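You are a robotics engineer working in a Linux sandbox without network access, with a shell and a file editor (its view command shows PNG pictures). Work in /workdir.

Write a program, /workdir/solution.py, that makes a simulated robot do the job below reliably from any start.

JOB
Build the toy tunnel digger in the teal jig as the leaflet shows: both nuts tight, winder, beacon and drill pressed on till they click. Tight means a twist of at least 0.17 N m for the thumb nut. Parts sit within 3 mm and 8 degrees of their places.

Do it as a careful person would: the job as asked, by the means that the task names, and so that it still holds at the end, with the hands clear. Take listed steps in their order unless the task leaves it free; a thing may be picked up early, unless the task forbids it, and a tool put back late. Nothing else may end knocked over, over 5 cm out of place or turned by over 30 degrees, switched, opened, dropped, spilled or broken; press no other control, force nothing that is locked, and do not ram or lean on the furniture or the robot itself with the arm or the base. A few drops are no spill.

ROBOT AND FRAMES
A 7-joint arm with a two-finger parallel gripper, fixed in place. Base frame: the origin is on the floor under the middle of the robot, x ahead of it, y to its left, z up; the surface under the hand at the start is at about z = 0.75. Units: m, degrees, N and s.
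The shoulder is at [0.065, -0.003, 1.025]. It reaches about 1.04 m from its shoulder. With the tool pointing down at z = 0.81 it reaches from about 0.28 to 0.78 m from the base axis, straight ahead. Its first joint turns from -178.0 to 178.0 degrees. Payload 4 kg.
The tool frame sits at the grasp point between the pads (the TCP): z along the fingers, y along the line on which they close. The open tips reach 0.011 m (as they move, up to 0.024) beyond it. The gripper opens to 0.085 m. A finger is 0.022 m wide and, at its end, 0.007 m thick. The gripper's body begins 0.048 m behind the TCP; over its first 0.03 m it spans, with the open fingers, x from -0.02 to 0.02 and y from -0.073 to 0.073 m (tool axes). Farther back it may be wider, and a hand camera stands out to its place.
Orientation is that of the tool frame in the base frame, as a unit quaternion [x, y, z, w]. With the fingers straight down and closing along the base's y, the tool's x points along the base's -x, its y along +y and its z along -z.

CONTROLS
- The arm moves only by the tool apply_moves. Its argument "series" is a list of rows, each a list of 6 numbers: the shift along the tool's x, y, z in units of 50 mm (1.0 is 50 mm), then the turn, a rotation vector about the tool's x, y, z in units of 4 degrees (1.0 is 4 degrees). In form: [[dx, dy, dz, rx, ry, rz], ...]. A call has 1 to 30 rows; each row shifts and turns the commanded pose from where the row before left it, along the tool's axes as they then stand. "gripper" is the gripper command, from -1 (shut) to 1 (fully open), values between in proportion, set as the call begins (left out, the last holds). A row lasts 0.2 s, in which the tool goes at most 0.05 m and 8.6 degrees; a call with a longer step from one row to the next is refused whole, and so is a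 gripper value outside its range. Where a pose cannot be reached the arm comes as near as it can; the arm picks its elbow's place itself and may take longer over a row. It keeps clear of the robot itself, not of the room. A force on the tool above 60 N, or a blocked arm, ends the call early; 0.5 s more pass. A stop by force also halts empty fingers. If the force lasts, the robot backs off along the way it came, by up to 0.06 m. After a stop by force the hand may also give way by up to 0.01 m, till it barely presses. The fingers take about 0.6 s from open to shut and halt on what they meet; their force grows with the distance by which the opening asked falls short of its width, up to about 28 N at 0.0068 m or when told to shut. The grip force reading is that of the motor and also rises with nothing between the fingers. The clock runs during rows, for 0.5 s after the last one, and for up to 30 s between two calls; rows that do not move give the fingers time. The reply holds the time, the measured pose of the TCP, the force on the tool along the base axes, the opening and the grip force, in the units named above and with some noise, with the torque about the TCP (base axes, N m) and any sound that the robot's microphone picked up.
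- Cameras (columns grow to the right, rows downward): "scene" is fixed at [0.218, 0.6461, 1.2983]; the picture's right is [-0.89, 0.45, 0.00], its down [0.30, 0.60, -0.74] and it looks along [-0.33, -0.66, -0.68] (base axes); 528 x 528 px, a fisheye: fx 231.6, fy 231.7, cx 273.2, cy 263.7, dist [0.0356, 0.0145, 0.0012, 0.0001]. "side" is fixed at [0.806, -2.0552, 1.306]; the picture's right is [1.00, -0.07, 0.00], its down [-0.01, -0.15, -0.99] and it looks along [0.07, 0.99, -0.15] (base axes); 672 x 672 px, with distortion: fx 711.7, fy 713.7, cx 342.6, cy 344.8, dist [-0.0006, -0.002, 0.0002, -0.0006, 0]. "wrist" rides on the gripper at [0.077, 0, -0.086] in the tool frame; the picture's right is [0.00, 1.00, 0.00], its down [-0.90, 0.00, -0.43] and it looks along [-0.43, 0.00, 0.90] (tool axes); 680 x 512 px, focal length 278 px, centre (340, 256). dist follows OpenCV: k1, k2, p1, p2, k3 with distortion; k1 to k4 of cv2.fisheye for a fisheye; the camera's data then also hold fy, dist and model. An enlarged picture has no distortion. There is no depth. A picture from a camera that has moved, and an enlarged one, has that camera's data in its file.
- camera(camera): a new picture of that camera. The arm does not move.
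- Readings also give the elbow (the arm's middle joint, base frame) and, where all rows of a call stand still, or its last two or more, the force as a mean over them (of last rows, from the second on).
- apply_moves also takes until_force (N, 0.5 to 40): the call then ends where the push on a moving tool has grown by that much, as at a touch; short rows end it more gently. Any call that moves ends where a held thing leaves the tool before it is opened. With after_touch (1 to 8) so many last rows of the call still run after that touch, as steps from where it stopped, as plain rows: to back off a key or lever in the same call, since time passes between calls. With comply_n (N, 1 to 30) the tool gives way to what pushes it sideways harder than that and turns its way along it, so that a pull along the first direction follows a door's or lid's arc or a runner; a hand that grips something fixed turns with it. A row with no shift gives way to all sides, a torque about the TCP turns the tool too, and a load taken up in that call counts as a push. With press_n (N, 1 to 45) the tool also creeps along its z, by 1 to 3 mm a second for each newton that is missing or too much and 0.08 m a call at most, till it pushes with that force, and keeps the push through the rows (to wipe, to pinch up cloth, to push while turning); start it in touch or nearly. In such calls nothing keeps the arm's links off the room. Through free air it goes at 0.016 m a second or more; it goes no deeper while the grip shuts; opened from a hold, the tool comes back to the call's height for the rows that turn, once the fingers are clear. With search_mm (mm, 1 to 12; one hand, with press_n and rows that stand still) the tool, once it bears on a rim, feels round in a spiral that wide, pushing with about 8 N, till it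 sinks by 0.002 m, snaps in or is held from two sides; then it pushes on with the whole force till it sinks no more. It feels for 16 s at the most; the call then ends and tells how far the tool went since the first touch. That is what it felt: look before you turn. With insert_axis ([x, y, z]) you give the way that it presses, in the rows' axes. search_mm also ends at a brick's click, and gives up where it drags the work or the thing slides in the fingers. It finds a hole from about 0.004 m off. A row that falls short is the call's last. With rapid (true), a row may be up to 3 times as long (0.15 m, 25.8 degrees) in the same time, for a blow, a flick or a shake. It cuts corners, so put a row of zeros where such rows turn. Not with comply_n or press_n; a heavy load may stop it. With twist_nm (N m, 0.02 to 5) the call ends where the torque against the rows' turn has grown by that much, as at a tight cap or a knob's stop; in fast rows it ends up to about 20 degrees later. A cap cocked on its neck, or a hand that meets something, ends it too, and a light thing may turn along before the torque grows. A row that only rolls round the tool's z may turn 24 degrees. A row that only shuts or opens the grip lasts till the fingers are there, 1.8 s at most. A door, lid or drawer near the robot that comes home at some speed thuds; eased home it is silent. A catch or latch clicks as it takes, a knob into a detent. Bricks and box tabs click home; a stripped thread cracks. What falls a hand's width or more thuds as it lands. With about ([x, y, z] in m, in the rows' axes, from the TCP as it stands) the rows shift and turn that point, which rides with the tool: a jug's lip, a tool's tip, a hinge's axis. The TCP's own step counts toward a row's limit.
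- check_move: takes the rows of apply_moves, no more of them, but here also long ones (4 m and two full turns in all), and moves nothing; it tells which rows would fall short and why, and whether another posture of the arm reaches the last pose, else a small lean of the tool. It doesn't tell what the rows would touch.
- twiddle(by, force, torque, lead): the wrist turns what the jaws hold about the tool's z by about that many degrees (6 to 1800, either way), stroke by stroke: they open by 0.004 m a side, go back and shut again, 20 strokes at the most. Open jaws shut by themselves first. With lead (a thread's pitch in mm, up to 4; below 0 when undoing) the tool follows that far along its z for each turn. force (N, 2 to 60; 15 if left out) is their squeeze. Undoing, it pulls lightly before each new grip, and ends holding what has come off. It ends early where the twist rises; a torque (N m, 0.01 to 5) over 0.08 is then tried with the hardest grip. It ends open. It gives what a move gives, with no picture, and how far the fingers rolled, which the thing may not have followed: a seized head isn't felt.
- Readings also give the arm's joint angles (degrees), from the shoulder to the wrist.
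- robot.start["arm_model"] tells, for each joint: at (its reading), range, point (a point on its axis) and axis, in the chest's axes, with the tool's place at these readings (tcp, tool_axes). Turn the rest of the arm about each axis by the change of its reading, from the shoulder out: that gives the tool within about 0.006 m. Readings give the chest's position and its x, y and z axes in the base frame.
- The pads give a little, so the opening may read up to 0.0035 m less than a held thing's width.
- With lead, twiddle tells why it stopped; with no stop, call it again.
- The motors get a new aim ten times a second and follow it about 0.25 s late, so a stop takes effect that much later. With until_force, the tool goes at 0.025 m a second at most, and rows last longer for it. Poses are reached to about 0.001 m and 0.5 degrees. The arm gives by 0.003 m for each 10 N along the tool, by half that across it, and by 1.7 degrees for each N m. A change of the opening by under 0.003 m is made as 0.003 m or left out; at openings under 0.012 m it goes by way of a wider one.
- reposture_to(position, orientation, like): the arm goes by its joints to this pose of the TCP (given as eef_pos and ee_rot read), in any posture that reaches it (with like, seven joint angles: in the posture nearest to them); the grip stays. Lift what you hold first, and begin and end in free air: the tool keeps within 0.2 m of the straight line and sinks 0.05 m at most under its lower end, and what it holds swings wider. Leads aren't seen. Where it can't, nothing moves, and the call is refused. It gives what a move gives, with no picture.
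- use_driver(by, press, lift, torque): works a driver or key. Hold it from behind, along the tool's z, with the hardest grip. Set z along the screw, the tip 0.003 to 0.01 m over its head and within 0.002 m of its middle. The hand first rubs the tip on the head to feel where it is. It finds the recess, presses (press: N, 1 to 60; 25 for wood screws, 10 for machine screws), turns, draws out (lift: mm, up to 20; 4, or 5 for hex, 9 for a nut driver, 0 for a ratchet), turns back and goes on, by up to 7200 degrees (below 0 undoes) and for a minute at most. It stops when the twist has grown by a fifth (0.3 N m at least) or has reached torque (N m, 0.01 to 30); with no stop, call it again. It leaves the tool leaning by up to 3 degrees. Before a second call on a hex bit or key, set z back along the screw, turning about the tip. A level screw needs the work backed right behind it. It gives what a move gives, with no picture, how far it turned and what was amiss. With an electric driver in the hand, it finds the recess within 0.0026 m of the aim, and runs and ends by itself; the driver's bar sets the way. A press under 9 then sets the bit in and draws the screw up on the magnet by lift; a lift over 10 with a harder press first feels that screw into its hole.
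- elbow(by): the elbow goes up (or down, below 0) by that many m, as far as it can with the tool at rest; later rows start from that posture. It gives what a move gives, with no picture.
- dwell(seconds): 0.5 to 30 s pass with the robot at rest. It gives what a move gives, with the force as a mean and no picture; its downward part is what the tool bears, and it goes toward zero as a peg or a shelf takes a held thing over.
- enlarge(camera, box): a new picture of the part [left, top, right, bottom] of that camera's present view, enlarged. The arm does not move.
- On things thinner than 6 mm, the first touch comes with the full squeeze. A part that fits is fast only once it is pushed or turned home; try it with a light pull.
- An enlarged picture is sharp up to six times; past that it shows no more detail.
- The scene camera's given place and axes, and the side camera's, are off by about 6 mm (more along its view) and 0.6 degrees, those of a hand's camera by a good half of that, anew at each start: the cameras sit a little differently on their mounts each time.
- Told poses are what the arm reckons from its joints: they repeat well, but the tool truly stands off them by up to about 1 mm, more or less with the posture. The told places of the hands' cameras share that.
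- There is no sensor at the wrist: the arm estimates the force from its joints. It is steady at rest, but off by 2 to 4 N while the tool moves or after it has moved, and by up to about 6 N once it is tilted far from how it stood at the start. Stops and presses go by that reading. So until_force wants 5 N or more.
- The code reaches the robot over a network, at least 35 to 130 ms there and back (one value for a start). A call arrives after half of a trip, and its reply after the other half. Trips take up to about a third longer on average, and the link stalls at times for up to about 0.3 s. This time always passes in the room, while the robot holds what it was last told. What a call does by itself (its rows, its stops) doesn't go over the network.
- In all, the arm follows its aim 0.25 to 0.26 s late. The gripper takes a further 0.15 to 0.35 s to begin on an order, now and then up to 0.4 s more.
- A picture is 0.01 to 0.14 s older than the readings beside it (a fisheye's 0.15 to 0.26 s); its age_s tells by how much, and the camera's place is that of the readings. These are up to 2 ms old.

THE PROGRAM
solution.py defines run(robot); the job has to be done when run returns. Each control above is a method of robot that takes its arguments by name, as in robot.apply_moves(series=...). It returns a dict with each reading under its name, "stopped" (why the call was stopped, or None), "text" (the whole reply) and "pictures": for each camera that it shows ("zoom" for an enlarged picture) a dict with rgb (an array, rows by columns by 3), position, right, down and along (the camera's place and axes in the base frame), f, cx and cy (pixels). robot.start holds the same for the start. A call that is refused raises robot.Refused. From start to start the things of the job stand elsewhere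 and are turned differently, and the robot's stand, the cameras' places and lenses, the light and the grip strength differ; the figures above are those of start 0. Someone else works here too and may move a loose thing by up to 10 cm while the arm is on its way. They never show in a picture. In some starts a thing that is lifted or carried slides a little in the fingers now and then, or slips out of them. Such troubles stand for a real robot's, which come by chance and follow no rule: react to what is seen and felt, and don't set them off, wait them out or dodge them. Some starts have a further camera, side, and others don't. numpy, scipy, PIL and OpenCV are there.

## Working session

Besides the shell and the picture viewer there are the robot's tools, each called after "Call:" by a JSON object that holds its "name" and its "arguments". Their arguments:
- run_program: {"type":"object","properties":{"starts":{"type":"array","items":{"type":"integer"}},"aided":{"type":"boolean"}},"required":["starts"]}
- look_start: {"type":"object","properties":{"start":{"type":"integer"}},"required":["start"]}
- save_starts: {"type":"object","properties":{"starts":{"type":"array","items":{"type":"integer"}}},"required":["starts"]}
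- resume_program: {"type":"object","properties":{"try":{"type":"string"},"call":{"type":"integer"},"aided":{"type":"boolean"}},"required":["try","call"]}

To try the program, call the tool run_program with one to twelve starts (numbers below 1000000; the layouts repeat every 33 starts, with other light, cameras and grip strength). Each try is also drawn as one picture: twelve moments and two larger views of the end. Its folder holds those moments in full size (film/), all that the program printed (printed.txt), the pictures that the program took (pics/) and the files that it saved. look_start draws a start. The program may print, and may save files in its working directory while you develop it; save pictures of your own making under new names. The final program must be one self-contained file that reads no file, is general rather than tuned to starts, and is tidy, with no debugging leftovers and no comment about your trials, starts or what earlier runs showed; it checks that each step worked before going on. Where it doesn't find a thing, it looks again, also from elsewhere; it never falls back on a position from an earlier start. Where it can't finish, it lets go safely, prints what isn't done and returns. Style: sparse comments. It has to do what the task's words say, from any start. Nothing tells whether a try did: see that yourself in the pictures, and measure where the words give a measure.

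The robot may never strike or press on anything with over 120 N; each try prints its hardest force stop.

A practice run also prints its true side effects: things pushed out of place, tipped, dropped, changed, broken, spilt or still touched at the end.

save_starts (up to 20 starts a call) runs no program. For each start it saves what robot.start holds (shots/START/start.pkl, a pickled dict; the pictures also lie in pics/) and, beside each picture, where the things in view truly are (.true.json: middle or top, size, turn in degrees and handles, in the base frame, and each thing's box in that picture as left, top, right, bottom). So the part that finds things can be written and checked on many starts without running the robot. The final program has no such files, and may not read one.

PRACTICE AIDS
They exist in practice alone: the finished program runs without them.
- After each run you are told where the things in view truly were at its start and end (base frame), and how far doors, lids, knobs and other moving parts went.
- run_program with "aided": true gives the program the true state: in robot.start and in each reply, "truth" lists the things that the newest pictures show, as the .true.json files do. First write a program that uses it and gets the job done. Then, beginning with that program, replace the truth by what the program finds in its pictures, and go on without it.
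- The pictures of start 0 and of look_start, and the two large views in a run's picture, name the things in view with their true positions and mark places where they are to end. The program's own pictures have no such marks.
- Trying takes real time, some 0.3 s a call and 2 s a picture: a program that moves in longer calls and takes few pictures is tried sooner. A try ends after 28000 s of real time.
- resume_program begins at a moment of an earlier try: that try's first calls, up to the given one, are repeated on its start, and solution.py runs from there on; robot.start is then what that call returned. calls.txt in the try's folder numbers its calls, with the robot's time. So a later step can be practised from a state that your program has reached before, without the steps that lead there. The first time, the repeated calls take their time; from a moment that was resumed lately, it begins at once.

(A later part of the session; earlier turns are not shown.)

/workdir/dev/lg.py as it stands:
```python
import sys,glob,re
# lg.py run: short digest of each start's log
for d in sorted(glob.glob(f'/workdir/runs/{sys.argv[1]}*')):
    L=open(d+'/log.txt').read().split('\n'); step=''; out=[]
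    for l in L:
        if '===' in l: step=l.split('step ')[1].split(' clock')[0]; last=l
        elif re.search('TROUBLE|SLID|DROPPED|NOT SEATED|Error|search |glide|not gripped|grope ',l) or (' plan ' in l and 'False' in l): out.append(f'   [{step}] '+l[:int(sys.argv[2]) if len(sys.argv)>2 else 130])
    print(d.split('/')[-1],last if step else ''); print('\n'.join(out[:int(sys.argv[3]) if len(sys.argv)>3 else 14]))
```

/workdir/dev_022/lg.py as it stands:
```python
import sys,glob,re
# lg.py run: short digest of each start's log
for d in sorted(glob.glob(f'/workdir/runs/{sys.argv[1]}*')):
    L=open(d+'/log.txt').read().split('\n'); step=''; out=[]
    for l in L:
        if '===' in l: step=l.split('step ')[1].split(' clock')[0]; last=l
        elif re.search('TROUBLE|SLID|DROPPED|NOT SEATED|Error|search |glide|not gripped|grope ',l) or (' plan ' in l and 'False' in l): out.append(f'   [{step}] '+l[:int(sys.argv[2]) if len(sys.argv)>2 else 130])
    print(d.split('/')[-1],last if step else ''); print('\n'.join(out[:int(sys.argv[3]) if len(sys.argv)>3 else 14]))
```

Call:
{"name": "run_program", "arguments": {"starts": [9,29,5,6,11,12,15,17,18,19,21,23]}}

```text
start 9: the program ran to its end; ended at 1023 s after 570 calls; force stops 0; side effects: none; picture: runs/023_start9/film.png
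truly, at the start (base frame, m): black chassis middle [0.245, 0.738, 0.784], turned -47.0 degrees; wheel axle middle [0.103, 0.713, 0.777], turned -53.0 degrees; wheel axle middle [0.181, 0.646, 0.777], turned -32.0 degrees; white motor middle [0.118, 0.552, 0.782], turned -45.0 degrees; red gear middle [0.055, 0.638, 0.761], turned -53.0 degrees; blue gear middle [0.215, 0.452, 0.761], turned 120.0 degrees; green shaft middle [0.224, 0.528, 0.772], turned 26.0 degrees; yellow shell middle [0.639, 0.372, 0.77], turned -42.0 degrees; exhaust pipe middle [0.397, 0.34, 0.773], turned 143.0 degrees; exhaust pipe middle [0.603, 0.184, 0.773], turned -27.0 degrees; red seat middle [0.666, 0.439, 0.765], turned 171.0 degrees; orange cab middle [0.483, 0.241, 0.774], turned -68.0 degrees; thumb nut middle [0.335, 0.411, 0.757], turned -43.0 degrees; thumb nut middle [0.457, 0.608, 0.757], turned -145.0 degrees; blue beacon middle [0.345, 0.332, 0.76], turned 119.0 degrees; silver winder middle [0.673, 0.197, 0.766], turned -116.0 degrees
truly, at the end (base frame, m): black chassis middle [0.399, 0.556, 0.812], turned -45.0 degrees; wheel axle middle [0.446, 0.51, 0.792], turned -45.0 degrees; wheel axle middle [0.352, 0.603, 0.792], turned -45.0 degrees; white motor middle [0.371, 0.584, 0.814], turned -45.0 degrees; red gear middle [0.399, 0.556, 0.809], turned -28.0 degrees; blue gear middle [0.422, 0.532, 0.809], turned 145.0 degrees; green shaft middle [0.458, 0.495, 0.816], turned 45.0 degrees; yellow shell middle [0.399, 0.556, 0.828], turned -45.0 degrees; exhaust pipe middle [0.425, 0.556, 0.857], turned -126.0 degrees; exhaust pipe middle [0.399, 0.53, 0.857], turned 94.0 degrees; red seat middle [0.438, 0.515, 0.849], turned -45.0 degrees; orange cab middle [0.438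, 0.516, 0.858], turned -45.0 degrees; thumb nut middle [0.399, 0.556, 0.841], turned 4.0 degrees; thumb nut middle [0.341, 0.614, 0.841], turned -132.0 degrees; blue beacon middle [0.438, 0.516, 0.886], turned 135.0 degrees; silver winder middle [0.371, 0.584, 0.851], turned -46.0 degrees

start 29: the program ran to its end; ended at 1012 s after 567 calls; force stops 0; side effects: none; picture: runs/023_start29/film.png
truly, at the start (base frame, m): black chassis middle [0.887, -0.281, 0.784], turned 135.0 degrees; wheel axle middle [0.763, -0.136, 0.777], turned -133.0 degrees; wheel axle middle [0.718, -0.204, 0.777], turned -136.0 degrees; white motor middle [0.615, -0.276, 0.782], turned 91.0 degrees; red gear middle [0.596, -0.178, 0.761], turned -109.0 degrees; blue gear middle [0.704, -0.34, 0.761], turned 149.0 degrees; green shaft middle [0.548, -0.254, 0.772], turned -45.0 degrees; yellow shell middle [0.378, -0.765, 0.77], turned 106.0 degrees; exhaust pipe middle [0.523, -0.369, 0.773], turned 65.0 degrees; exhaust pipe middle [0.265, -0.636, 0.773], turned -75.0 degrees; red seat middle [0.425, -0.449, 0.765], turned 166.0 degrees; orange cab middle [0.218, -0.601, 0.774], turned 109.0 degrees; thumb nut middle [0.452, -0.4, 0.757], turned 123.0 degrees; thumb nut middle [0.47, -0.326, 0.757], turned 122.0 degrees; blue beacon middle [0.377, -0.435, 0.76], turned 18.0 degrees; silver winder middle [0.484, -0.559, 0.766], turned 73.0 degrees
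truly, at the end (base frame, m): black chassis middle [0.591, -0.435, 0.812], turned -134.0 degrees; wheel axle middle [0.545, -0.483, 0.792], turned -135.0 degrees; wheel axle middle [0.636, -0.387, 0.792], turned -133.0 degrees; white motor middle [0.619, -0.406, 0.814], turned -134.0 degrees; red gear middle [0.591, -0.435, 0.809], turned -51.0 degrees; blue gear middle [0.568, -0.459, 0.809], turned -123.0 degrees; green shaft middle [0.531, -0.497, 0.816], turned -45.0 degrees; yellow shell middle [0.59, -0.435, 0.828], turned -135.0 degrees; exhaust pipe middle [0.523, -0.369, 0.773], turned 65.0 degrees; exhaust pipe middle [0.265, -0.636, 0.773], turned -75.0 degrees; red seat middle [0.551, -0.475, 0.849], turned -135.0 degrees; orange cab middle [0.551, -0.475, 0.858], turned 135.0 degrees; thumb nut middle [0.591, -0.435, 0.841], turned 10.0 degrees; thumb nut middle [0.647, -0.376, 0.841], turned 161.0 degrees; blue beacon middle [0.551, -0.475, 0.886], turned 33.0 degrees; silver winder middle [0.619, -0.406, 0.851], turned -134.0 degrees
^^^^^^^^^^^^^^^
  File "solution.py", line 1663, in persist
    raise Lost(reason)
<run_path>.Lost: no grip on the pipe

start 5: the program ran to its end; ended at 179 s after 102 calls; force stops 0; side effects: none; picture: runs/023_start5/film.png
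truly, at the start (base frame, m): black chassis middle [0.244, 0.68, 0.784], turned -48.0 degrees; wheel axle middle [0.117, 0.661, 0.777], turned -57.0 degrees; wheel axle middle [0.199, 0.557, 0.777], turned -12.0 degrees; white motor middle [0.01, 0.61, 0.782], turned -66.0 degrees; red gear middle [0.078, 0.528, 0.761], turned -123.0 degrees; blue gear middle [0.208, 0.405, 0.761], turned -107.0 degrees; green shaft middle [0.267, 0.45, 0.772], turned 28.0 degrees; yellow shell middle [0.642, 0.295, 0.77], turned -43.0 degrees; exhaust pipe middle [0.326, 0.344, 0.773], turned -129.0 degrees; exhaust pipe middle [0.474, 0.186, 0.773], turned -166.0 degrees; red seat middle [0.383, 0.307, 0.765], turned -160.0 degrees; orange cab middle [0.624, 0.178, 0.774], turned -33.0 degrees; thumb nut middle [0.532, 0.381, 0.757], turned -39.0 degrees; thumb nut middle [0.431, 0.328, 0.757], turned -161.0 degrees; blue beacon middle [0.441, 0.252, 0.76], turned -146.0 degrees; silver winder middle [0.735, 0.188, 0.766], turned -73.0 degrees
truly, at the end (base frame, m): black chassis middle [0.4, 0.485, 0.812], turned -45.0 degrees; wheel axle middle [0.117, 0.661, 0.777], turned -57.0 degrees; wheel axle middle [0.342, 0.521, 0.815], turned 126.0 degrees; white motor middle [0.01, 0.61, 0.782], turned -66.0 degrees; red gear middle [0.078, 0.528, 0.761], turned -123.0 degrees; blue gear middle [0.208, 0.405, 0.761], turned -107.0 degrees; green shaft middle [0.267, 0.45, 0.772], turned 28.0 degrees; yellow shell middle [0.642, 0.295, 0.77], turned -43.0 degrees; exhaust pipe middle [0.326, 0.344, 0.773], turned -129.0 degrees; exhaust pipe middle [0.474, 0.186, 0.773], turned -166.0 degrees; red seat middle [0.383, 0.307, 0.765], turned -160.0 degrees; orange cab middle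 [0.624, 0.178, 0.774], turned -33.0 degrees; thumb nut middle [0.532, 0.381, 0.757], turned -39.0 degrees; thumb nut middle [0.431, 0.328, 0.757], turned -161.0 degrees; blue beacon middle [0.441, 0.252, 0.76], turned -146.0 degrees; silver winder middle [0.735, 0.188, 0.766], turned -73.0 degrees
ion.py", line 1290, in search
    raise Lost(f'the {thing.name} was not found')
<run_path>.Lost: the axle was not found

start 6: the program ran to its end; ended at 956 s after 564 calls; force stops 0; side effects: none; picture: runs/023_start6/film.png
truly, at the start (base frame, m): black chassis middle [0.313, 0.624, 0.784], turned -42.0 degrees; wheel axle middle [0.207, 0.593, 0.777], turned -54.0 degrees; wheel axle middle [0.211, 0.471, 0.777], turned -53.0 degrees; white motor middle [0.135, 0.533, 0.782], turned -36.0 degrees; red gear middle [0.345, 0.351, 0.761], turned -8.0 degrees; blue gear middle [0.407, 0.304, 0.761], turned 24.0 degrees; green shaft middle [0.304, 0.299, 0.772], turned 44.0 degrees; yellow shell middle [0.676, 0.25, 0.77], turned -40.0 degrees; exhaust pipe middle [0.399, 0.239, 0.773], turned 118.0 degrees; exhaust pipe middle [0.591, 0.104, 0.773], turned -29.0 degrees; red seat middle [0.754, 0.3, 0.765], turned 133.0 degrees; orange cab middle [0.775, 0.077, 0.774], turned -167.0 degrees; thumb nut middle [0.691, 0.131, 0.757], turned 117.0 degrees; thumb nut middle [0.433, 0.206, 0.757], turned -88.0 degrees; blue beacon middle [0.714, 0.034, 0.76], turned 177.0 degrees; silver winder middle [0.593, 0.387, 0.766], turned -48.0 degrees
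truly, at the end (base frame, m): black chassis middle [0.47, 0.414, 0.812], turned -43.0 degrees; wheel axle middle [0.518, 0.369, 0.792], turned 138.0 degrees; wheel axle middle [0.421, 0.459, 0.792], turned -43.0 degrees; white motor middle [0.44, 0.442, 0.814], turned -43.0 degrees; red gear middle [0.469, 0.414, 0.809], turned -87.0 degrees; blue gear middle [0.494, 0.391, 0.809], turned -34.0 degrees; green shaft middle [0.533, 0.355, 0.816], turned 57.0 degrees; yellow shell middle [0.471, 0.414, 0.828], turned -43.0 degrees; exhaust pipe middle [0.498, 0.414, 0.857], turned 46.0 degrees; exhaust pipe middle [0.471, 0.387, 0.857], turned -85.0 degrees; red seat middle [0.512, 0.376, 0.849], turned -43.0 degrees; orange cab middle [0.512, 0.375, 0.858], turned 137.0 degrees; thumb nut middle [0.41, 0.47, 0.841], turned 128.0 degrees; thumb nut middle [0.47, 0.414, 0.841], turned 24.0 degrees; blue beacon middle [0.512, 0.375, 0.886], turned -150.0 degrees; silver winder middle [0.44, 0.442, 0.851], turned 137.0 degrees

start 11: the program ran to its end; ended at 976 s after 555 calls; force stops 0; side effects: none; picture: runs/023_start11/film.png
truly, at the start (base frame, m): black chassis middle [0.394, 0.646, 0.784], turned 33.0 degrees; wheel axle middle [0.237, 0.498, 0.777], turned -47.0 degrees; wheel axle middle [0.291, 0.389, 0.777], turned -24.0 degrees; white motor middle [0.171, 0.443, 0.782], turned 46.0 degrees; red gear middle [0.396, 0.503, 0.761], turned -35.0 degrees; blue gear middle [0.407, 0.337, 0.761], turned 98.0 degrees; green shaft middle [0.364, 0.29, 0.772], turned 65.0 degrees; yellow shell middle [0.887, 0.196, 0.77], turned -122.0 degrees; exhaust pipe middle [0.796, 0.106, 0.773], turned 69.0 degrees; exhaust pipe middle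 [0.765, -0.109, 0.773], turned -78.0 degrees; red seat middle [0.738, -0.053, 0.765], turned -122.0 degrees; orange cab middle [0.887, -0.017, 0.774], turned 56.0 degrees; thumb nut middle [0.572, 0.11, 0.757], turned -79.0 degrees; thumb nut middle [0.731, 0.024, 0.757], turned 28.0 degrees; blue beacon middle [0.55, 0.057, 0.76], turned 6.0 degrees; silver winder middle [0.539, 0.191, 0.766], turned -150.0 degrees
truly, at the end (base frame, m): black chassis middle [0.541, 0.344, 0.812], turned -45.0 degrees; wheel axle middle [0.587, 0.297, 0.792], turned 136.0 degrees; wheel axle middle [0.493, 0.39, 0.792], turned -45.0 degrees; white motor middle [0.512, 0.372, 0.814], turned -45.0 degrees; red gear middle [0.54, 0.344, 0.809], turned -106.0 degrees; blue gear middle [0.564, 0.321, 0.809], turned 16.0 degrees; green shaft middle [0.601, 0.284, 0.816], turned 57.0 degrees; yellow shell middle [0.54, 0.344, 0.828], turned -45.0 degrees; exhaust pipe middle [0.567, 0.344, 0.857], turned -171.0 degrees; exhaust pipe middle [0.541, 0.317, 0.857], turned 71.0 degrees; red seat middle [0.58, 0.304, 0.849], turned -45.0 degrees; orange cab middle [0.58, 0.305, 0.858], turned 45.0 degrees; thumb nut middle [0.541, 0.344, 0.841], turned -161.0 degrees; thumb nut middle [0.483, 0.402, 0.841], turned 53.0 degrees; blue beacon middle [0.58, 0.305, 0.886], turned 37.0 degrees; silver winder middle [0.512, 0.372, 0.851], turned 136.0 degrees

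start 12: the program ran to its end; ended at 171 s after 91 calls; force stops 0; side effects: digger axle is still touched; picture: runs/023_start12/film.png
truly, at the start (base frame, m): black chassis middle [0.292, 0.722, 0.784], turned 142.0 degrees; wheel axle middle [0.113, 0.655, 0.777], turned -30.0 degrees; wheel axle middle [0.256, 0.617, 0.777], turned -43.0 degrees; white motor middle [0.184, 0.567, 0.782], turned 179.0 degrees; red gear middle [0.202, 0.481, 0.761], turned 25.0 degrees; blue gear middle [0.389, 0.456, 0.761], turned 102.0 degrees; green shaft middle [0.276, 0.494, 0.772], turned 48.0 degrees; yellow shell middle [0.75, 0.339, 0.77], turned 149.0 degrees; exhaust pipe middle [0.464, 0.373, 0.773], turned -28.0 degrees; exhaust pipe middle [0.559, 0.493, 0.773], turned -177.0 degrees; red seat middle [0.616, 0.18, 0.765], turned 110.0 degrees; orange cab middle [0.746, 0.176, 0.774], turned 127.0 degrees; thumb nut middle [0.464, 0.28, 0.757], turned -121.0 degrees; thumb nut middle [0.533, 0.226, 0.757], turned 14.0 degrees; blue beacon middle [0.653, 0.218, 0.76], turned -46.0 degrees; silver winder middle [0.407, 0.385, 0.766], turned 97.0 degrees
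truly, at the end (base frame, m): black chassis middle [0.435, 0.521, 0.812], turned -45.0 degrees; wheel axle middle [0.113, 0.655, 0.777], turned -30.0 degrees; wheel axle middle [0.245, 0.647, 0.79], turned -107.0 degrees; white motor middle [0.184, 0.567, 0.782], turned 179.0 degrees; red gear middle [0.202, 0.481, 0.761], turned 25.0 degrees; blue gear middle [0.389, 0.456, 0.761], turned 102.0 degrees; green shaft middle [0.276, 0.494, 0.772], turned 48.0 degrees; yellow shell middle [0.75, 0.339, 0.77], turned 149.0 degrees; exhaust pipe middle [0.464, 0.373, 0.773], turned -28.0 degrees; exhaust pipe middle [0.559, 0.493, 0.773], turned -177.0 degrees; red seat middle [0.616, 0.18, 0.765], turned 110.0 degrees; orange cab middle [0.746, 0.176, 0.774], turned 127.0 degrees; thumb nut middle [0.464, 0.28, 0.757], turned -121.0 degrees; thumb nut middle [0.533, 0.226, 0.757], turned 14.0 degrees; blue beacon middle [0.653, 0.218, 0.76], turned -46.0 degrees; silver winder middle [0.407, 0.385, 0.766], turned 97.0 degrees

  File "solution.py", line 1663, in persist
    raise Lost(reason)
<run_path>.Lost: the axle lies askew in the fingers

start 15: the program ran to its end; ended at 930 s after 545 calls; force stops 0; side effects: none; picture: runs/023_start15/film.png
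truly, at the start (base frame, m): black chassis middle [0.335, 0.675, 0.784], turned -45.0 degrees; wheel axle middle [0.194, 0.691, 0.777], turned -44.0 degrees; wheel axle middle [0.333, 0.54, 0.777], turned -38.0 degrees; white motor middle [0.281, 0.457, 0.782], turned -110.0 degrees; red gear middle [0.167, 0.535, 0.761], turned -42.0 degrees; blue gear middle [0.11, 0.62, 0.761], turned -95.0 degrees; green shaft middle [0.357, 0.393, 0.772], turned 49.0 degrees; yellow shell middle [0.691, 0.312, 0.77], turned -38.0 degrees; exhaust pipe middle [0.799, 0.144, 0.773], turned 42.0 degrees; exhaust pipe middle [0.626, 0.421, 0.773], turned 30.0 degrees; red seat middle [0.768, 0.396, 0.765], turned -69.0 degrees; orange cab middle [0.4, 0.281, 0.774], turned 136.0 degrees; thumb nut middle [0.484, 0.337, 0.757], turned 91.0 degrees; thumb nut middle [0.451, 0.222, 0.757], turned -22.0 degrees; blue beacon middle [0.786, 0.194, 0.76], turned -5.0 degrees; silver winder middle [0.541, 0.194, 0.766], turned 71.0 degrees
truly, at the end (base frame, m): black chassis middle [0.47, 0.485, 0.812], turned -45.0 degrees; wheel axle middle [0.518, 0.44, 0.792], turned -44.0 degrees; wheel axle middle [0.423, 0.532, 0.792], turned -44.0 degrees; white motor middle [0.441, 0.513, 0.814], turned -45.0 degrees; red gear middle [0.47, 0.485, 0.809], turned -7.0 degrees; blue gear middle [0.493, 0.463, 0.809], turned -86.0 degrees; green shaft middle [0.531, 0.425, 0.816], turned 48.0 degrees; yellow shell middle [0.47, 0.486, 0.828], turned -45.0 degrees; exhaust pipe middle [0.47, 0.459, 0.857], turned 163.0 degrees; exhaust pipe middle [0.496, 0.486, 0.857], turned 135.0 degrees; red seat middle [0.511, 0.447, 0.849], turned -44.0 degrees; orange cab middle [0.51, 0.447, 0.858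], turned 135.0 degrees; thumb nut middle [0.47, 0.485, 0.841], turned 70.0 degrees; thumb nut middle [0.412, 0.543, 0.841], turned -26.0 degrees; blue beacon middle [0.51, 0.447, 0.886], turned 40.0 degrees; silver winder middle [0.441, 0.513, 0.851], turned 135.0 degrees

start 17: the program ran to its end; ended at 1078 s after 637 calls; force stops 0; side effects: none; picture: runs/023_start17/film.png
truly, at the start (base frame, m): black chassis middle [0.16, 0.775, 0.784], turned -39.0 degrees; wheel axle middle [0.04, 0.724, 0.777], turned -62.0 degrees; wheel axle middle [0.141, 0.636, 0.777], turned -75.0 degrees; white motor middle [0.003, 0.633, 0.782], turned -101.0 degrees; red gear middle [0.258, 0.863, 0.761], turned 146.0 degrees; blue gear middle [0.077, 0.568, 0.761], turned 58.0 degrees; green shaft middle [0.19, 0.481, 0.772], turned 45.0 degrees; yellow shell middle [0.693, 0.411, 0.77], turned -143.0 degrees; exhaust pipe middle [0.593, 0.428, 0.773], turned 5.0 degrees; exhaust pipe middle [0.303, 0.308, 0.773], turned 30.0 degrees; red seat middle [0.634, 0.269, 0.765], turned 35.0 degrees; orange cab middle [0.42, 0.211, 0.774], turned 119.0 degrees; thumb nut middle [0.348, 0.373, 0.757], turned 38.0 degrees; thumb nut middle [0.48, 0.451, 0.757], turned 69.0 degrees; blue beacon middle [0.546, 0.186, 0.76], turned 42.0 degrees; silver winder middle [0.361, 0.303, 0.766], turned 139.0 degrees
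truly, at the end (base frame, m): black chassis middle [0.329, 0.555, 0.812], turned -44.0 degrees; wheel axle middle [0.376, 0.51, 0.792], turned -43.0 degrees; wheel axle middle [0.281, 0.602, 0.792], turned -44.0 degrees; white motor middle [0.3, 0.584, 0.814], turned -44.0 degrees; blue gear middle [0.352, 0.533, 0.809], turned 69.0 degrees; green shaft middle [0.39, 0.497, 0.816], turned 46.0 degrees; yellow shell middle [0.329, 0.556, 0.828], turned -44.0 degrees; exhaust pipe middle [0.329, 0.529, 0.857], turned 98.0 degrees; exhaust pipe middle [0.355, 0.556, 0.857], turned 122.0 degrees; red seat middle [0.369, 0.516, 0.849], turned -44.0 degrees; orange cab middle [0.37, 0.518, 0.858], turned 136.0 degrees; thumb nut middle [0.329, 0.555, 0.841], turned 120.0 degrees; thumb nut middle [0.269, 0.612, 0.841], turned 49.0 degrees; blue beacon middle [0.37, 0.518, 0.886], turned 89.0 degrees; silver winder middle [0.3, 0.584, 0.851], turned -44.0 degrees; brown drill middle [0.439, 0.449, 0.814], turned -135.0 degrees

start 18: the program ran to its end; ended at 517 s after 300 calls; force stops 0; side effects: digger gear big is still touched; picture: runs/023_start18/film.png
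truly, at the start (base frame, m): black chassis middle [0.268, 0.793, 0.784], turned 135.0 degrees; wheel axle middle [0.135, 0.766, 0.777], turned -42.0 degrees; wheel axle middle [0.218, 0.622, 0.777], turned -28.0 degrees; white motor middle [0.226, 0.511, 0.782], turned -158.0 degrees; red gear middle [0.43, 0.37, 0.761], turned 110.0 degrees; blue gear middle [0.136, 0.658, 0.761], turned 108.0 degrees; green shaft middle [0.354, 0.525, 0.772], turned 38.0 degrees; yellow shell middle [0.778, 0.403, 0.77], turned 42.0 degrees; exhaust pipe middle [0.63, 0.444, 0.773], turned 130.0 degrees; exhaust pipe middle [0.648, 0.195, 0.773], turned 168.0 degrees; red seat middle [0.602, 0.264, 0.765], turned 104.0 degrees; orange cab middle [0.719, 0.248, 0.774], turned 117.0 degrees; thumb nut middle [0.584, 0.469, 0.757], turned 3.0 degrees; thumb nut middle [0.404, 0.432, 0.757], turned -17.0 degrees; blue beacon middle [0.541, 0.285, 0.76], turned -146.0 degrees; silver winder middle [0.639, 0.303, 0.766], turned -142.0 degrees
truly, at the end (base frame, m): black chassis middle [0.434, 0.591, 0.812], turned -45.0 degrees; wheel axle middle [0.481, 0.545, 0.792], turned -44.0 degrees; wheel axle middle [0.387, 0.638, 0.792], turned -45.0 degrees; white motor middle [0.406, 0.62, 0.814], turned -45.0 degrees; red gear middle [0.433, 0.591, 0.873], turned -168.0 degrees; blue gear middle [0.136, 0.658, 0.761], turned 108.0 degrees; green shaft middle [0.355, 0.525, 0.772], turned 37.0 degrees; yellow shell middle [0.778, 0.403, 0.77], turned 42.0 degrees; exhaust pipe middle [0.63, 0.444, 0.773], turned 130.0 degrees; exhaust pipe middle [0.648, 0.195, 0.773], turned 168.0 degrees; red seat middle [0.602, 0.264, 0.765], turned 104.0 degrees; orange cab middle [0.719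, 0.248, 0.774], turned 117.0 degrees; thumb nut middle [0.584, 0.469, 0.757], turned 3.0 degrees; thumb nut middle [0.404, 0.432, 0.757], turned -17.0 degrees; blue beacon middle [0.541, 0.285, 0.76], turned -146.0 degrees; silver winder middle [0.639, 0.303, 0.766], turned -142.0 degrees
olution.py", line 1663, in persist
    raise Lost(reason)
<run_path>.Lost: the red gear has slid too far in the fingers

start 19: the program ran to its end; ended at 949 s after 548 calls; force stops 0; side effects: none; picture: runs/023_start19/film.png
truly, at the start (base frame, m): black chassis middle [0.285, 0.757, 0.784], turned -41.0 degrees; wheel axle middle [0.174, 0.691, 0.777], turned -33.0 degrees; wheel axle middle [0.279, 0.626, 0.777], turned -44.0 degrees; white motor middle [0.076, 0.629, 0.782], turned -47.0 degrees; red gear middle [0.167, 0.513, 0.761], turned 35.0 degrees; blue gear middle [0.241, 0.485, 0.761], turned 110.0 degrees; green shaft middle [0.332, 0.411, 0.772], turned 31.0 degrees; yellow shell middle [0.662, 0.331, 0.77], turned -43.0 degrees; exhaust pipe middle [0.497, 0.384, 0.773], turned 112.0 degrees; exhaust pipe middle [0.627, 0.249, 0.773], turned -15.0 degrees; red seat middle [0.804, 0.199, 0.765], turned -47.0 degrees; orange cab middle [0.658, 0.104, 0.774], turned 116.0 degrees; thumb nut middle [0.43, 0.298, 0.757], turned 39.0 degrees; thumb nut middle [0.537, 0.154, 0.757], turned -116.0 degrees; blue beacon middle [0.406, 0.373, 0.76], turned -71.0 degrees; silver winder middle [0.614, 0.193, 0.766], turned 61.0 degrees
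truly, at the end (base frame, m): black chassis middle [0.435, 0.52, 0.812], turned -43.0 degrees; wheel axle middle [0.483, 0.475, 0.792], turned -42.0 degrees; wheel axle middle [0.386, 0.565, 0.792], turned -42.0 degrees; white motor middle [0.405, 0.548, 0.814], turned -43.0 degrees; red gear middle [0.434, 0.52, 0.809], turned 77.0 degrees; blue gear middle [0.459, 0.497, 0.809], turned 147.0 degrees; green shaft middle [0.496, 0.462, 0.816], turned 55.0 degrees; yellow shell middle [0.434, 0.52, 0.828], turned -43.0 degrees; exhaust pipe middle [0.461, 0.52, 0.857], turned -155.0 degrees; exhaust pipe middle [0.435, 0.493, 0.857], turned 94.0 degrees; red seat middle [0.474, 0.482, 0.849], turned -43.0 degrees; orange cab middle [0.475, 0.482, 0.858], turned 137.0 degrees; thumb nut middle [0.435, 0.52, 0.841], turned 111.0 degrees; thumb nut middle [0.375, 0.577, 0.841], turned -107.0 degrees; blue beacon middle [0.475, 0.482, 0.886], turned -54.0 degrees; silver winder middle [0.405, 0.548, 0.851], turned 136.0 degrees

start 21: the program ran to its end; ended at 1066 s after 633 calls; force stops 0; side effects: digger beacon is still touched; picture: runs/023_start21/film.png
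truly, at the start (base frame, m): black chassis middle [0.325, 0.725, 0.784], turned -47.0 degrees; wheel axle middle [0.228, 0.681, 0.777], turned -42.0 degrees; wheel axle middle [0.298, 0.589, 0.777], turned -63.0 degrees; white motor middle [0.149, 0.633, 0.782], turned -99.0 degrees; red gear middle [0.168, 0.555, 0.761], turned -43.0 degrees; blue gear middle [0.327, 0.42, 0.761], turned -30.0 degrees; green shaft middle [0.402, 0.443, 0.772], turned 59.0 degrees; yellow shell middle [0.849, 0.366, 0.77], turned 61.0 degrees; exhaust pipe middle [0.439, 0.365, 0.773], turned 54.0 degrees; exhaust pipe middle [0.47, 0.446, 0.773], turned -24.0 degrees; red seat middle [0.534, 0.214, 0.765], turned 110.0 degrees; orange cab middle [0.686, 0.366, 0.774], turned 127.0 degrees; thumb nut middle [0.496, 0.33, 0.757], turned -103.0 degrees; thumb nut middle [0.632, 0.417, 0.757], turned 77.0 degrees; blue beacon middle [0.736, 0.115, 0.76], turned 158.0 degrees; silver winder middle [0.613, 0.179, 0.766], turned -12.0 degrees
truly, at the end (base frame, m): black chassis middle [0.505, 0.52, 0.812], turned -43.0 degrees; wheel axle middle [0.554, 0.475, 0.792], turned -42.0 degrees; wheel axle middle [0.457, 0.564, 0.792], turned -43.0 degrees; white motor middle [0.477, 0.547, 0.814], turned -43.0 degrees; red gear middle [0.505, 0.52, 0.809], turned -5.0 degrees; blue gear middle [0.53, 0.497, 0.809], turned 19.0 degrees; green shaft middle [0.568, 0.461, 0.816], turned 47.0 degrees; yellow shell middle [0.506, 0.52, 0.828], turned -42.0 degrees; exhaust pipe middle [0.439, 0.365, 0.773], turned 54.0 degrees; exhaust pipe middle [0.47, 0.446, 0.773], turned -24.0 degrees; red seat middle [0.548, 0.482, 0.849], turned -43.0 degrees; orange cab middle [0.547, 0.483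, 0.858], turned 138.0 degrees; thumb nut middle [0.446, 0.576, 0.841], turned -107.0 degrees; thumb nut middle [0.505, 0.52, 0.841], turned 178.0 degrees; blue beacon middle [0.547, 0.482, 0.908], turned -171.0 degrees; silver winder middle [0.477, 0.547, 0.851], turned 137.0 degrees
"solution.py", line 1663, in persist
    raise Lost(reason)
<run_path>.Lost: the beacon has slid too far in the fingers

start 23: the program ran to its end; ended at 1071 s after 631 calls; force stops 0; side effects: none; picture: runs/023_start23/film.png
truly, at the start (base frame, m): black chassis middle [0.23, 0.791, 0.784], turned -110.0 degrees; wheel axle middle [0.104, 0.68, 0.777], turned -51.0 degrees; wheel axle middle [0.223, 0.604, 0.777], turned -46.0 degrees; white motor middle [0.138, 0.497, 0.782], turned 120.0 degrees; red gear middle [0.004, 0.591, 0.761], turned 160.0 degrees; blue gear middle [0.118, 0.568, 0.761], turned 50.0 degrees; green shaft middle [0.218, 0.436, 0.772], turned 19.0 degrees; yellow shell middle [0.746, 0.274, 0.77], turned 170.0 degrees; exhaust pipe middle [0.392, 0.302, 0.773], turned -38.0 degrees; exhaust pipe middle [0.448, 0.243, 0.773], turned 93.0 degrees; red seat middle [0.536, 0.172, 0.765], turned 76.0 degrees; orange cab middle [0.302, 0.314, 0.774], turned -76.0 degrees; thumb nut middle [0.619, 0.377, 0.757], turned 137.0 degrees; thumb nut middle [0.352, 0.374, 0.757], turned -113.0 degrees; blue beacon middle [0.257, 0.357, 0.76], turned -132.0 degrees; silver winder middle [0.294, 0.45, 0.766], turned -49.0 degrees
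truly, at the end (base frame, m): black chassis middle [0.363, 0.52, 0.812], turned -45.0 degrees; wheel axle middle [0.411, 0.474, 0.792], turned -44.0 degrees; wheel axle middle [0.315, 0.566, 0.792], turned -44.0 degrees; white motor middle [0.334, 0.548, 0.814], turned 135.0 degrees; red gear middle [0.363, 0.52, 0.809], turned 177.0 degrees; green shaft middle [0.423, 0.459, 0.816], turned -136.0 degrees; yellow shell middle [0.364, 0.52, 0.828], turned -44.0 degrees; exhaust pipe middle [0.39, 0.519, 0.857], turned 53.0 degrees; exhaust pipe middle [0.364, 0.493, 0.857], turned -161.0 degrees; red seat middle [0.403, 0.481, 0.849], turned -43.0 degrees; orange cab middle [0.404, 0.481, 0.858], turned -44.0 degrees; thumb nut middle [0.305, 0.578, 0.841], turned -157.0 degrees; thumb nut middle [0.363, 0.52, 0.841], turned -29.0 degrees; blue beacon middle [0.404, 0.481, 0.886], turned -131.0 degrees; silver winder middle [0.334, 0.548, 0.851], turned -45.0 degrees; brown drill middle [0.472, 0.412, 0.814], turned -135.0 degrees
```

```bash
cd /workdir/dev && python lg.py 023 150 16
```

```text
023_start11 536 === step 16 drill clock 944.30 real 1462.15
   [7 shell] 172 hold 0.187 (1.40 -0.4 -1.70) 0.6 | 0.436 (7.50 0.2 6.60) 4.10 | 0.218 (10.90 1.40 -1.90) 1.80 | w 55.90 SLID
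   [7 shell] 177   grope 
   [7 shell] 185   grope stopped in row 2: it sank and bears again, or is held from two sides; 
   [10 winder] 423 hold 0.506 (0.023 0.43 -0.00) 0.00 | 0.516 (0.00 0.3 3.10) -0.5 | 0.425 (0.8 0.5 2.40) -1.40 | w 5.30 SLID
   [11 seat] 437 search seat 0 ((0.63 (-19.81 -58.14 -1.87)) (0.62 (-19.81 -58.13 -1.87)) (0.56 (-20.79 -60.15 -0.0666)))
   [12 cab] 471 hold 0.245 (-0.898 -0.271 0.612) -1.40 | 0.324 (-0.247 -0.376 -0.33) 6.40 | 0.268 (-2.00 -0.2 1.90) 9.50 | w 44.10 SLID
023_start12 65 === step 1 axle clock 127.70 real 326.34
   [0 chassis] 28 plan chassis 8.94 2.80 0.698 0.428 False tilt 12.00 roll 11.47
   [0 chassis] 42 hold 0.251 (0.317 -0.119 0.075) -0.4 | 0.288 (-0.161 0.155 0.81) 3.70 | 0.344 (-4.40 -0.9 6.20) 3.50 | w 5.90 SLID
   [1 axle] 77 TROUBLE the axle lies askew in the fingers
   [1 axle] 79 TROUBLE the axle lies askew in the fingers
   [1 axle] 81 hold 0.0717 (0.173 0.517 0.002) 0.2 | 0.0857 (0.00 0.2 7.80) -3.70 | 0.114 (-5.50 0.9 3.60) 8.70 | w 13.60 SLID
   [1 axle] 81 TROUBLE the axle lies askew in the fingers
   [1 axle] 83 hold 0.0989 (0.191 0.751 0.002) 0.4 | 0.105 (0.1 0.4 6.90) -3.10 | 0.123 (2.20 0.6 4.50) -3.20 | w 13.60 SLID
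   [1 axle] 83 TROUBLE the axle lies askew in the fingers
   [1 axle] 85 hold 0.085 (0.233 0.657 0.002) 0.3 | 0.0824 (0.00 0.3 7.90) -3.90 | 0.111 (0.8 0.7 4.70) -1.90 | w 13.60 SLID
   [1 axle] 85 TROUBLE the axle lies askew in the fingers
   [1 axle] 87 hold 0.102 (0.151 0.594 0.001) 0.2 | 0.1 (0.031 0.252 -0.553) 12.20 | 0.122 (-4.60 0.7 3.80) 6.60 | w 13.60 SLID
   [1 axle] 87 TROUBLE the axle lies askew in the fingers
   [1 axle] 89 hold 0.0998 (0.005 0.698 0.001) 0.00 | 0.105 (0.037 0.411 -0.337) 11.70 | 0.112 (-2.90 0.9 3.70) 4.30 | w 13.60 SLID
   [1 axle] 89 TROUBLE the axle lies askew in the fingers
   [1 axle] 91 hold 0.108 (0.158 0.661 0.002) 0.2 | 0.105 (0.043 0.258 0.009) 11.50 | 0.111 (-7.20 0.7 3.80) 10.50 | w 13.60 SLID
   [1 axle] 91 TROUBLE the axle lies askew in the fingers
023_start15 522 === step 16 drill clock 889.90 real 1352.82
   [9 nut] 299   grope stopped in row 2: it sank and bears again, or is held from two sides; 
   [11 seat] 414 plan seat 10.56 2.90 0.87 0.683 False tilt 36.00 roll -107.82
023_start17 617 === step 16 drill clock 1045.00 real 1686.66
   [] 30 search blue gear 0 ((0.39 (-0.133 0.0147 0.0631)) (0.39 (-0.133 0.0147 0.0631)) (0.37 (-0.113 0.0039 0.0527)))
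   [1 axle] 68   grope 
   [1 axle] 83 TROUBLE the axle does not go in
   [1 axle] 100 hold 0.104 (0.251 -0.372 -0.003) 0.3 | 0.276 (0.3 0.6 7.70) -2.50 | 0.359 (-0.8 -0.3 1.90) 1.80 | w 13.90 SLID
   [1 axle] 118 TROUBLE the axle does not go in
   [7 shell] 242 glide stopped stopped in row 1: the held thing left the tool; the commanded pose is now the measured one (0.396 97.00) (36.60 66.20 13.90 40.40 -1
   [7 shell] 242 TROUBLE the arm was stopped on its way
   [7 shell] 242 DROPPED shell (0.357 0.151 0.054) ()
   [7 shell] 244 search shell 0 ((0.82 (2.16 2.85 0.643)) (0.82 (2.16 2.85 0.643)) (0.5 (2.19 2.88 0.49)))
   [7 shell] 253 search shell 0 ((0.44 (-65.43 -53.65 0.14)) (0.28 (-44.10 -37.35 -0.069)) (0.27 (-50.37 -42.14 -0.0636)))
   [10 winder] 510 hold 0.495 (-0.022 -0.019 -0.001) 0.2 | 0.563 (0.00 0.00 1.80) 1.40 | 0.498 (0.4 0.00 1.60) 1.00 | w 4.80 SLID
   [11 seat] 539   grope stopped in row 2: it sank and bears again, or is held from two sides; 
023_start18 171 === step 4 red gear clock 310.50 real 545.49
   [0 chassis] 28 plan chassis 10.13 3.10 0.71 0.638 False tilt 24.00 roll 0.128
   [3 motor] 112 glide stopped stopped in row 6: the held thing left the tool; the commanded pose is now the measured one (0.111 35.72) (71.00 53.90 24.60 57.20 -2
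   [3 motor] 112 TROUBLE the arm was stopped on its way
   [3 motor] 112 DROPPED motor (-0.065 -0.106 0.119) ()
   [3 motor] 114 search motor 0 ((0.7 (-7.43 -38.33 16.31)) (0.7 (-7.43 -38.33 16.31)) (0.6 (-8.34 -36.23 19.64)))
   [3 motor] 118 plan motor 11.63 0.5 0.508 0.161 False tilt 0.00 roll 30.92
   [3 motor] 134 plan motor 8.81 0.5 1.13 1.12 False tilt 45.00 roll -56.39
   [3 motor] 146 hold 0.0333 (-0.093 -0.091 -0.091) -0.1 | 0.0394 (-8.00 -0.1 7.70) -31.00 | 0.269 (1.20 -0.5 9.60) 3.30 | w 35.90 SLID
   [4 red gear] 181 TROUBLE the red gear has slid too far in the fingers
   [4 red gear] 198 TROUBLE the red gear has slid too far in the fingers
   [4 red gear] 215 TROUBLE the red gear has slid too far in the fingers
   [4 red gear] 232 TROUBLE the red gear has slid too far in the fingers
   [4 red gear] 249 TROUBLE the red gear has slid too far in the fingers
   [4 red gear] 266 TROUBLE the red gear has slid too far in the fingers
   [4 red gear] 283 TROUBLE the red gear has slid too far in the fingers
   [4 red gear] 300 TROUBLE the red gear has slid too far in the fingers
023_start19 526 === step 16 drill clock 908.70 real 1384.43
   [11 seat] 420 plan seat 8.24 0.9 0.514 0.682 False tilt 24.00 roll 45.67
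   [11 seat] 447 hold 0.494 (0.775 -0.773 0.038) -0.7 | 0.505 (0.00 -0.4 1.20) -0.4 | 0.319 (-0.4 -0.9 1.10) -16.80 | w 23.90 SLID
023_start21 503 === step 13 beacon clock 854.00 real 1338.90
   [6 shaft] 153   grope stopped in row 2: it sank and bears again, or is held from two sides; 
   [7 shell] 157 plan shell 8.82 1.90 1.29 0.858 False tilt 36.00 roll -113.82
   [12 cab] 499   grope stopped in row 2: it sank and bears again, or is held from two sides; 
   [13 beacon] 514 TROUBLE the beacon has slid too far in the fingers
   [13 beacon] 531 TROUBLE the beacon has slid too far in the fingers
   [13 beacon] 548 TROUBLE the beacon has slid too far in the fingers
   [13 beacon] 565 TROUBLE the beacon has slid too far in the fingers
   [13 beacon] 582 TROUBLE the beacon has slid too far in the fingers
   [13 beacon] 599 TROUBLE the beacon has slid too far in the fingers
   [13 beacon] 616 TROUBLE the beacon has slid too far in the fingers
   [13 beacon] 633 TROUBLE the beacon has slid too far in the fingers
023_start23 610 === step 16 drill clock 1033.60 real 1659.98
   [7 shell] 167 TROUBLE the shell slipped out
   [7 shell] 167 DROPPED shell (0.442 0.092 0.049) ()
   [7 shell] 168 glide stopped stopped in row 1: the held thing left the tool; the commanded pose is now the measured one (0.216 32.23) (29.70 65.10 16.30 42.80 -9
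   [7 shell] 168 TROUBLE the arm was stopped on its way
   [7 shell] 173 search shell 0 ((0.86 (6.10 19.97 1.15)) (0.86 (6.11 19.97 1.14)) (0.68 (6.21 20.43 1.13)))
   [8 nut] 213   grope 
   [8 nut] 216 glide stopped None (0.00608 1.05) (54.70 47.30 -9.20 64.00 7.60 69.10 71.50) ()
   [8 nut] 216 TROUBLE the arm was stopped on its way
   [8 nut] 218 hold 0.385 (-0.527 0.077 -0.014) 0.3 | 0.326 (-0.1 0.3 -3.70) 4.60 | 0.475 (-2.40 0.4 -2.20) 8.40 | w 24.10 SLID
   [10 winder] 503   grope stopped in row 2: it sank and bears again, or is held from two sides; 
   [10 winder] 509 NOT SEATED
   [11 seat] 514 search seat 0 ((0.62 (32.64 -42.93 0.833)) (0.62 (32.64 -42.93 0.833)) (0.54 (32.61 -42.92 0.279)))
   [11 seat] 534   grope stopped in row 2: it sank and bears again, or is held from two sides; 
   [12 cab] 548 hold 0.575 (-0.479 0.317 -0.017) 1.00 | 0.617 (0.1 0.4 -1.10) 0.5 | 0.431 (0.2 0.4 -1.20) 0.5 | w 44.00 SLID
023_start29 525 === step 14 pipe clock 914.50 real 1458.52
   [3 motor] 98 hold 0.578 (0.38 -0.007 0.013) 1.60 | 0.727 (0.6 -0.00 2.90) 0.1 | 0.645 (0.9 -0.00 2.80) -0.2 | w 32.00 SLID
   [7 shell] 175   grope 
   [7 shell] 180 NOT SEATED
   [8 nut] 195   grope stopped in row 2: it sank and bears again, or is held from two sides; 
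   [8 nut] 298 NOT SEATED
   [9 nut] 317   grope stopped in row 2: it sank and bears again, or is held from two sides; 
   [10 winder] 441 TROUBLE the winder has slid too far in the fingers
   [10 winder] 465   grope stopped in row 2: it sank and bears again, or is held from two sides; 
   [10 winder] 472 NOT SEATED
   [14 pipe] 525 TROUBLE no grip on the pipe
   [14 pipe] 527 search pipe 0 ((0.73 (0.21 0.0541 1.22)) (0.19 (18.70 -37.94 9.53)) (0.17 (17.30 -39.47 9.61)))
   [14 pipe] 531 TROUBLE no grip on the pipe
   [14 pipe] 533 search pipe 0 ((0.69 (0.0507 -0.331 1.17)) (0.19 (18.77 -38.16 9.46)) (0.18 (17.38 -39.63 9.44)))
   [14 pipe] 537 TROUBLE no grip on the pipe
   [14 pipe] 539 search pipe 0 ((0.7 (0.0392 -0.331 1.14)) (0.24 (-6.74 5.79 9.71)) (0.17 (17.04 -39.93 9.52)))
   [14 pipe] 543 TROUBLE no grip on the pipe
023_start5 53 === step 1 axle clock 97.90 real 293.43
   [] 31 search red gear 0 ((0.41 (-0.657 0.05 0.584)) (0.41 (-0.648 0.0759 0.599)) (0.41 (-0.662 0.0481 0.578)))
   [1 axle] 64 glide stopped stopped in row 11: the held thing left the tool; the commanded pose is now the measured one (0.00585 0.231) (53.50 43.30 -16.40 71.50
   [1 axle] 64 TROUBLE the arm was stopped on its way
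   [1 axle] 64 DROPPED axle (-0.064 -0.037 0.15) ()
   [1 axle] 66 search axle 0 ()
   [1 axle] 68 search axle 70 ()
   [1 axle] 80 search axle None ((0.47 (79.78 -433.94 27.11)) (0.32 (-130.26 -235.27 43.73)) (0.31 (-130.39 -235.30 43.72)))
023_start6 546 === step 16 drill clock 928.60 real 1400.42
   [6 shaft] 147 not gripped (0.000712 0.254) 0.0199
   [6 shaft] 149 TROUBLE the shaft was not gripped
   [11 seat] 440 plan seat 7.86 0.6 0.719 0.44 False tilt 12.00 roll 23.65
023_start9 548 === step 16 drill clock 982.90 real 1484.88
   [] 30 search red gear 0 ((0.38 (0.187 0.109 0.22)) (0.38 (0.187 0.109 0.22)) (0.13 (-2.04 -0.759 0.14)))
   [] 44 glide stopped stopped in row 12: the held thing left the tool; the commanded pose is now the measured one (0.00175 0.421) (17.40 46.20 -6.70 86.40 
   [] 44 TROUBLE the arm was stopped on its way
   [] 44 DROPPED nut (0.347 -0.082 0.053) ()
   [] 46 search nut 0 ((0.39 (-2.80 9.24 -0.425)) (0.38 (-2.79 9.28 13.68)) (0.37 (-2.79 9.28 13.67)))
   [11 seat] 441 plan seat 8.02 0.6 0.892 0.439 False tilt 12.00 roll 52.19
   [11 seat] 466 hold 0.535 (1.80 -0.00 0.00) -0.8 | 0.61 (0.3 0.1 2.00) 0.3 | 0.562 (1.00 0.2 1.20) -0.3 | w 24.30 SLID
   [11 seat] 470   grope stopped in row 2: it sank and bears again, or is held from two sides; 
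```

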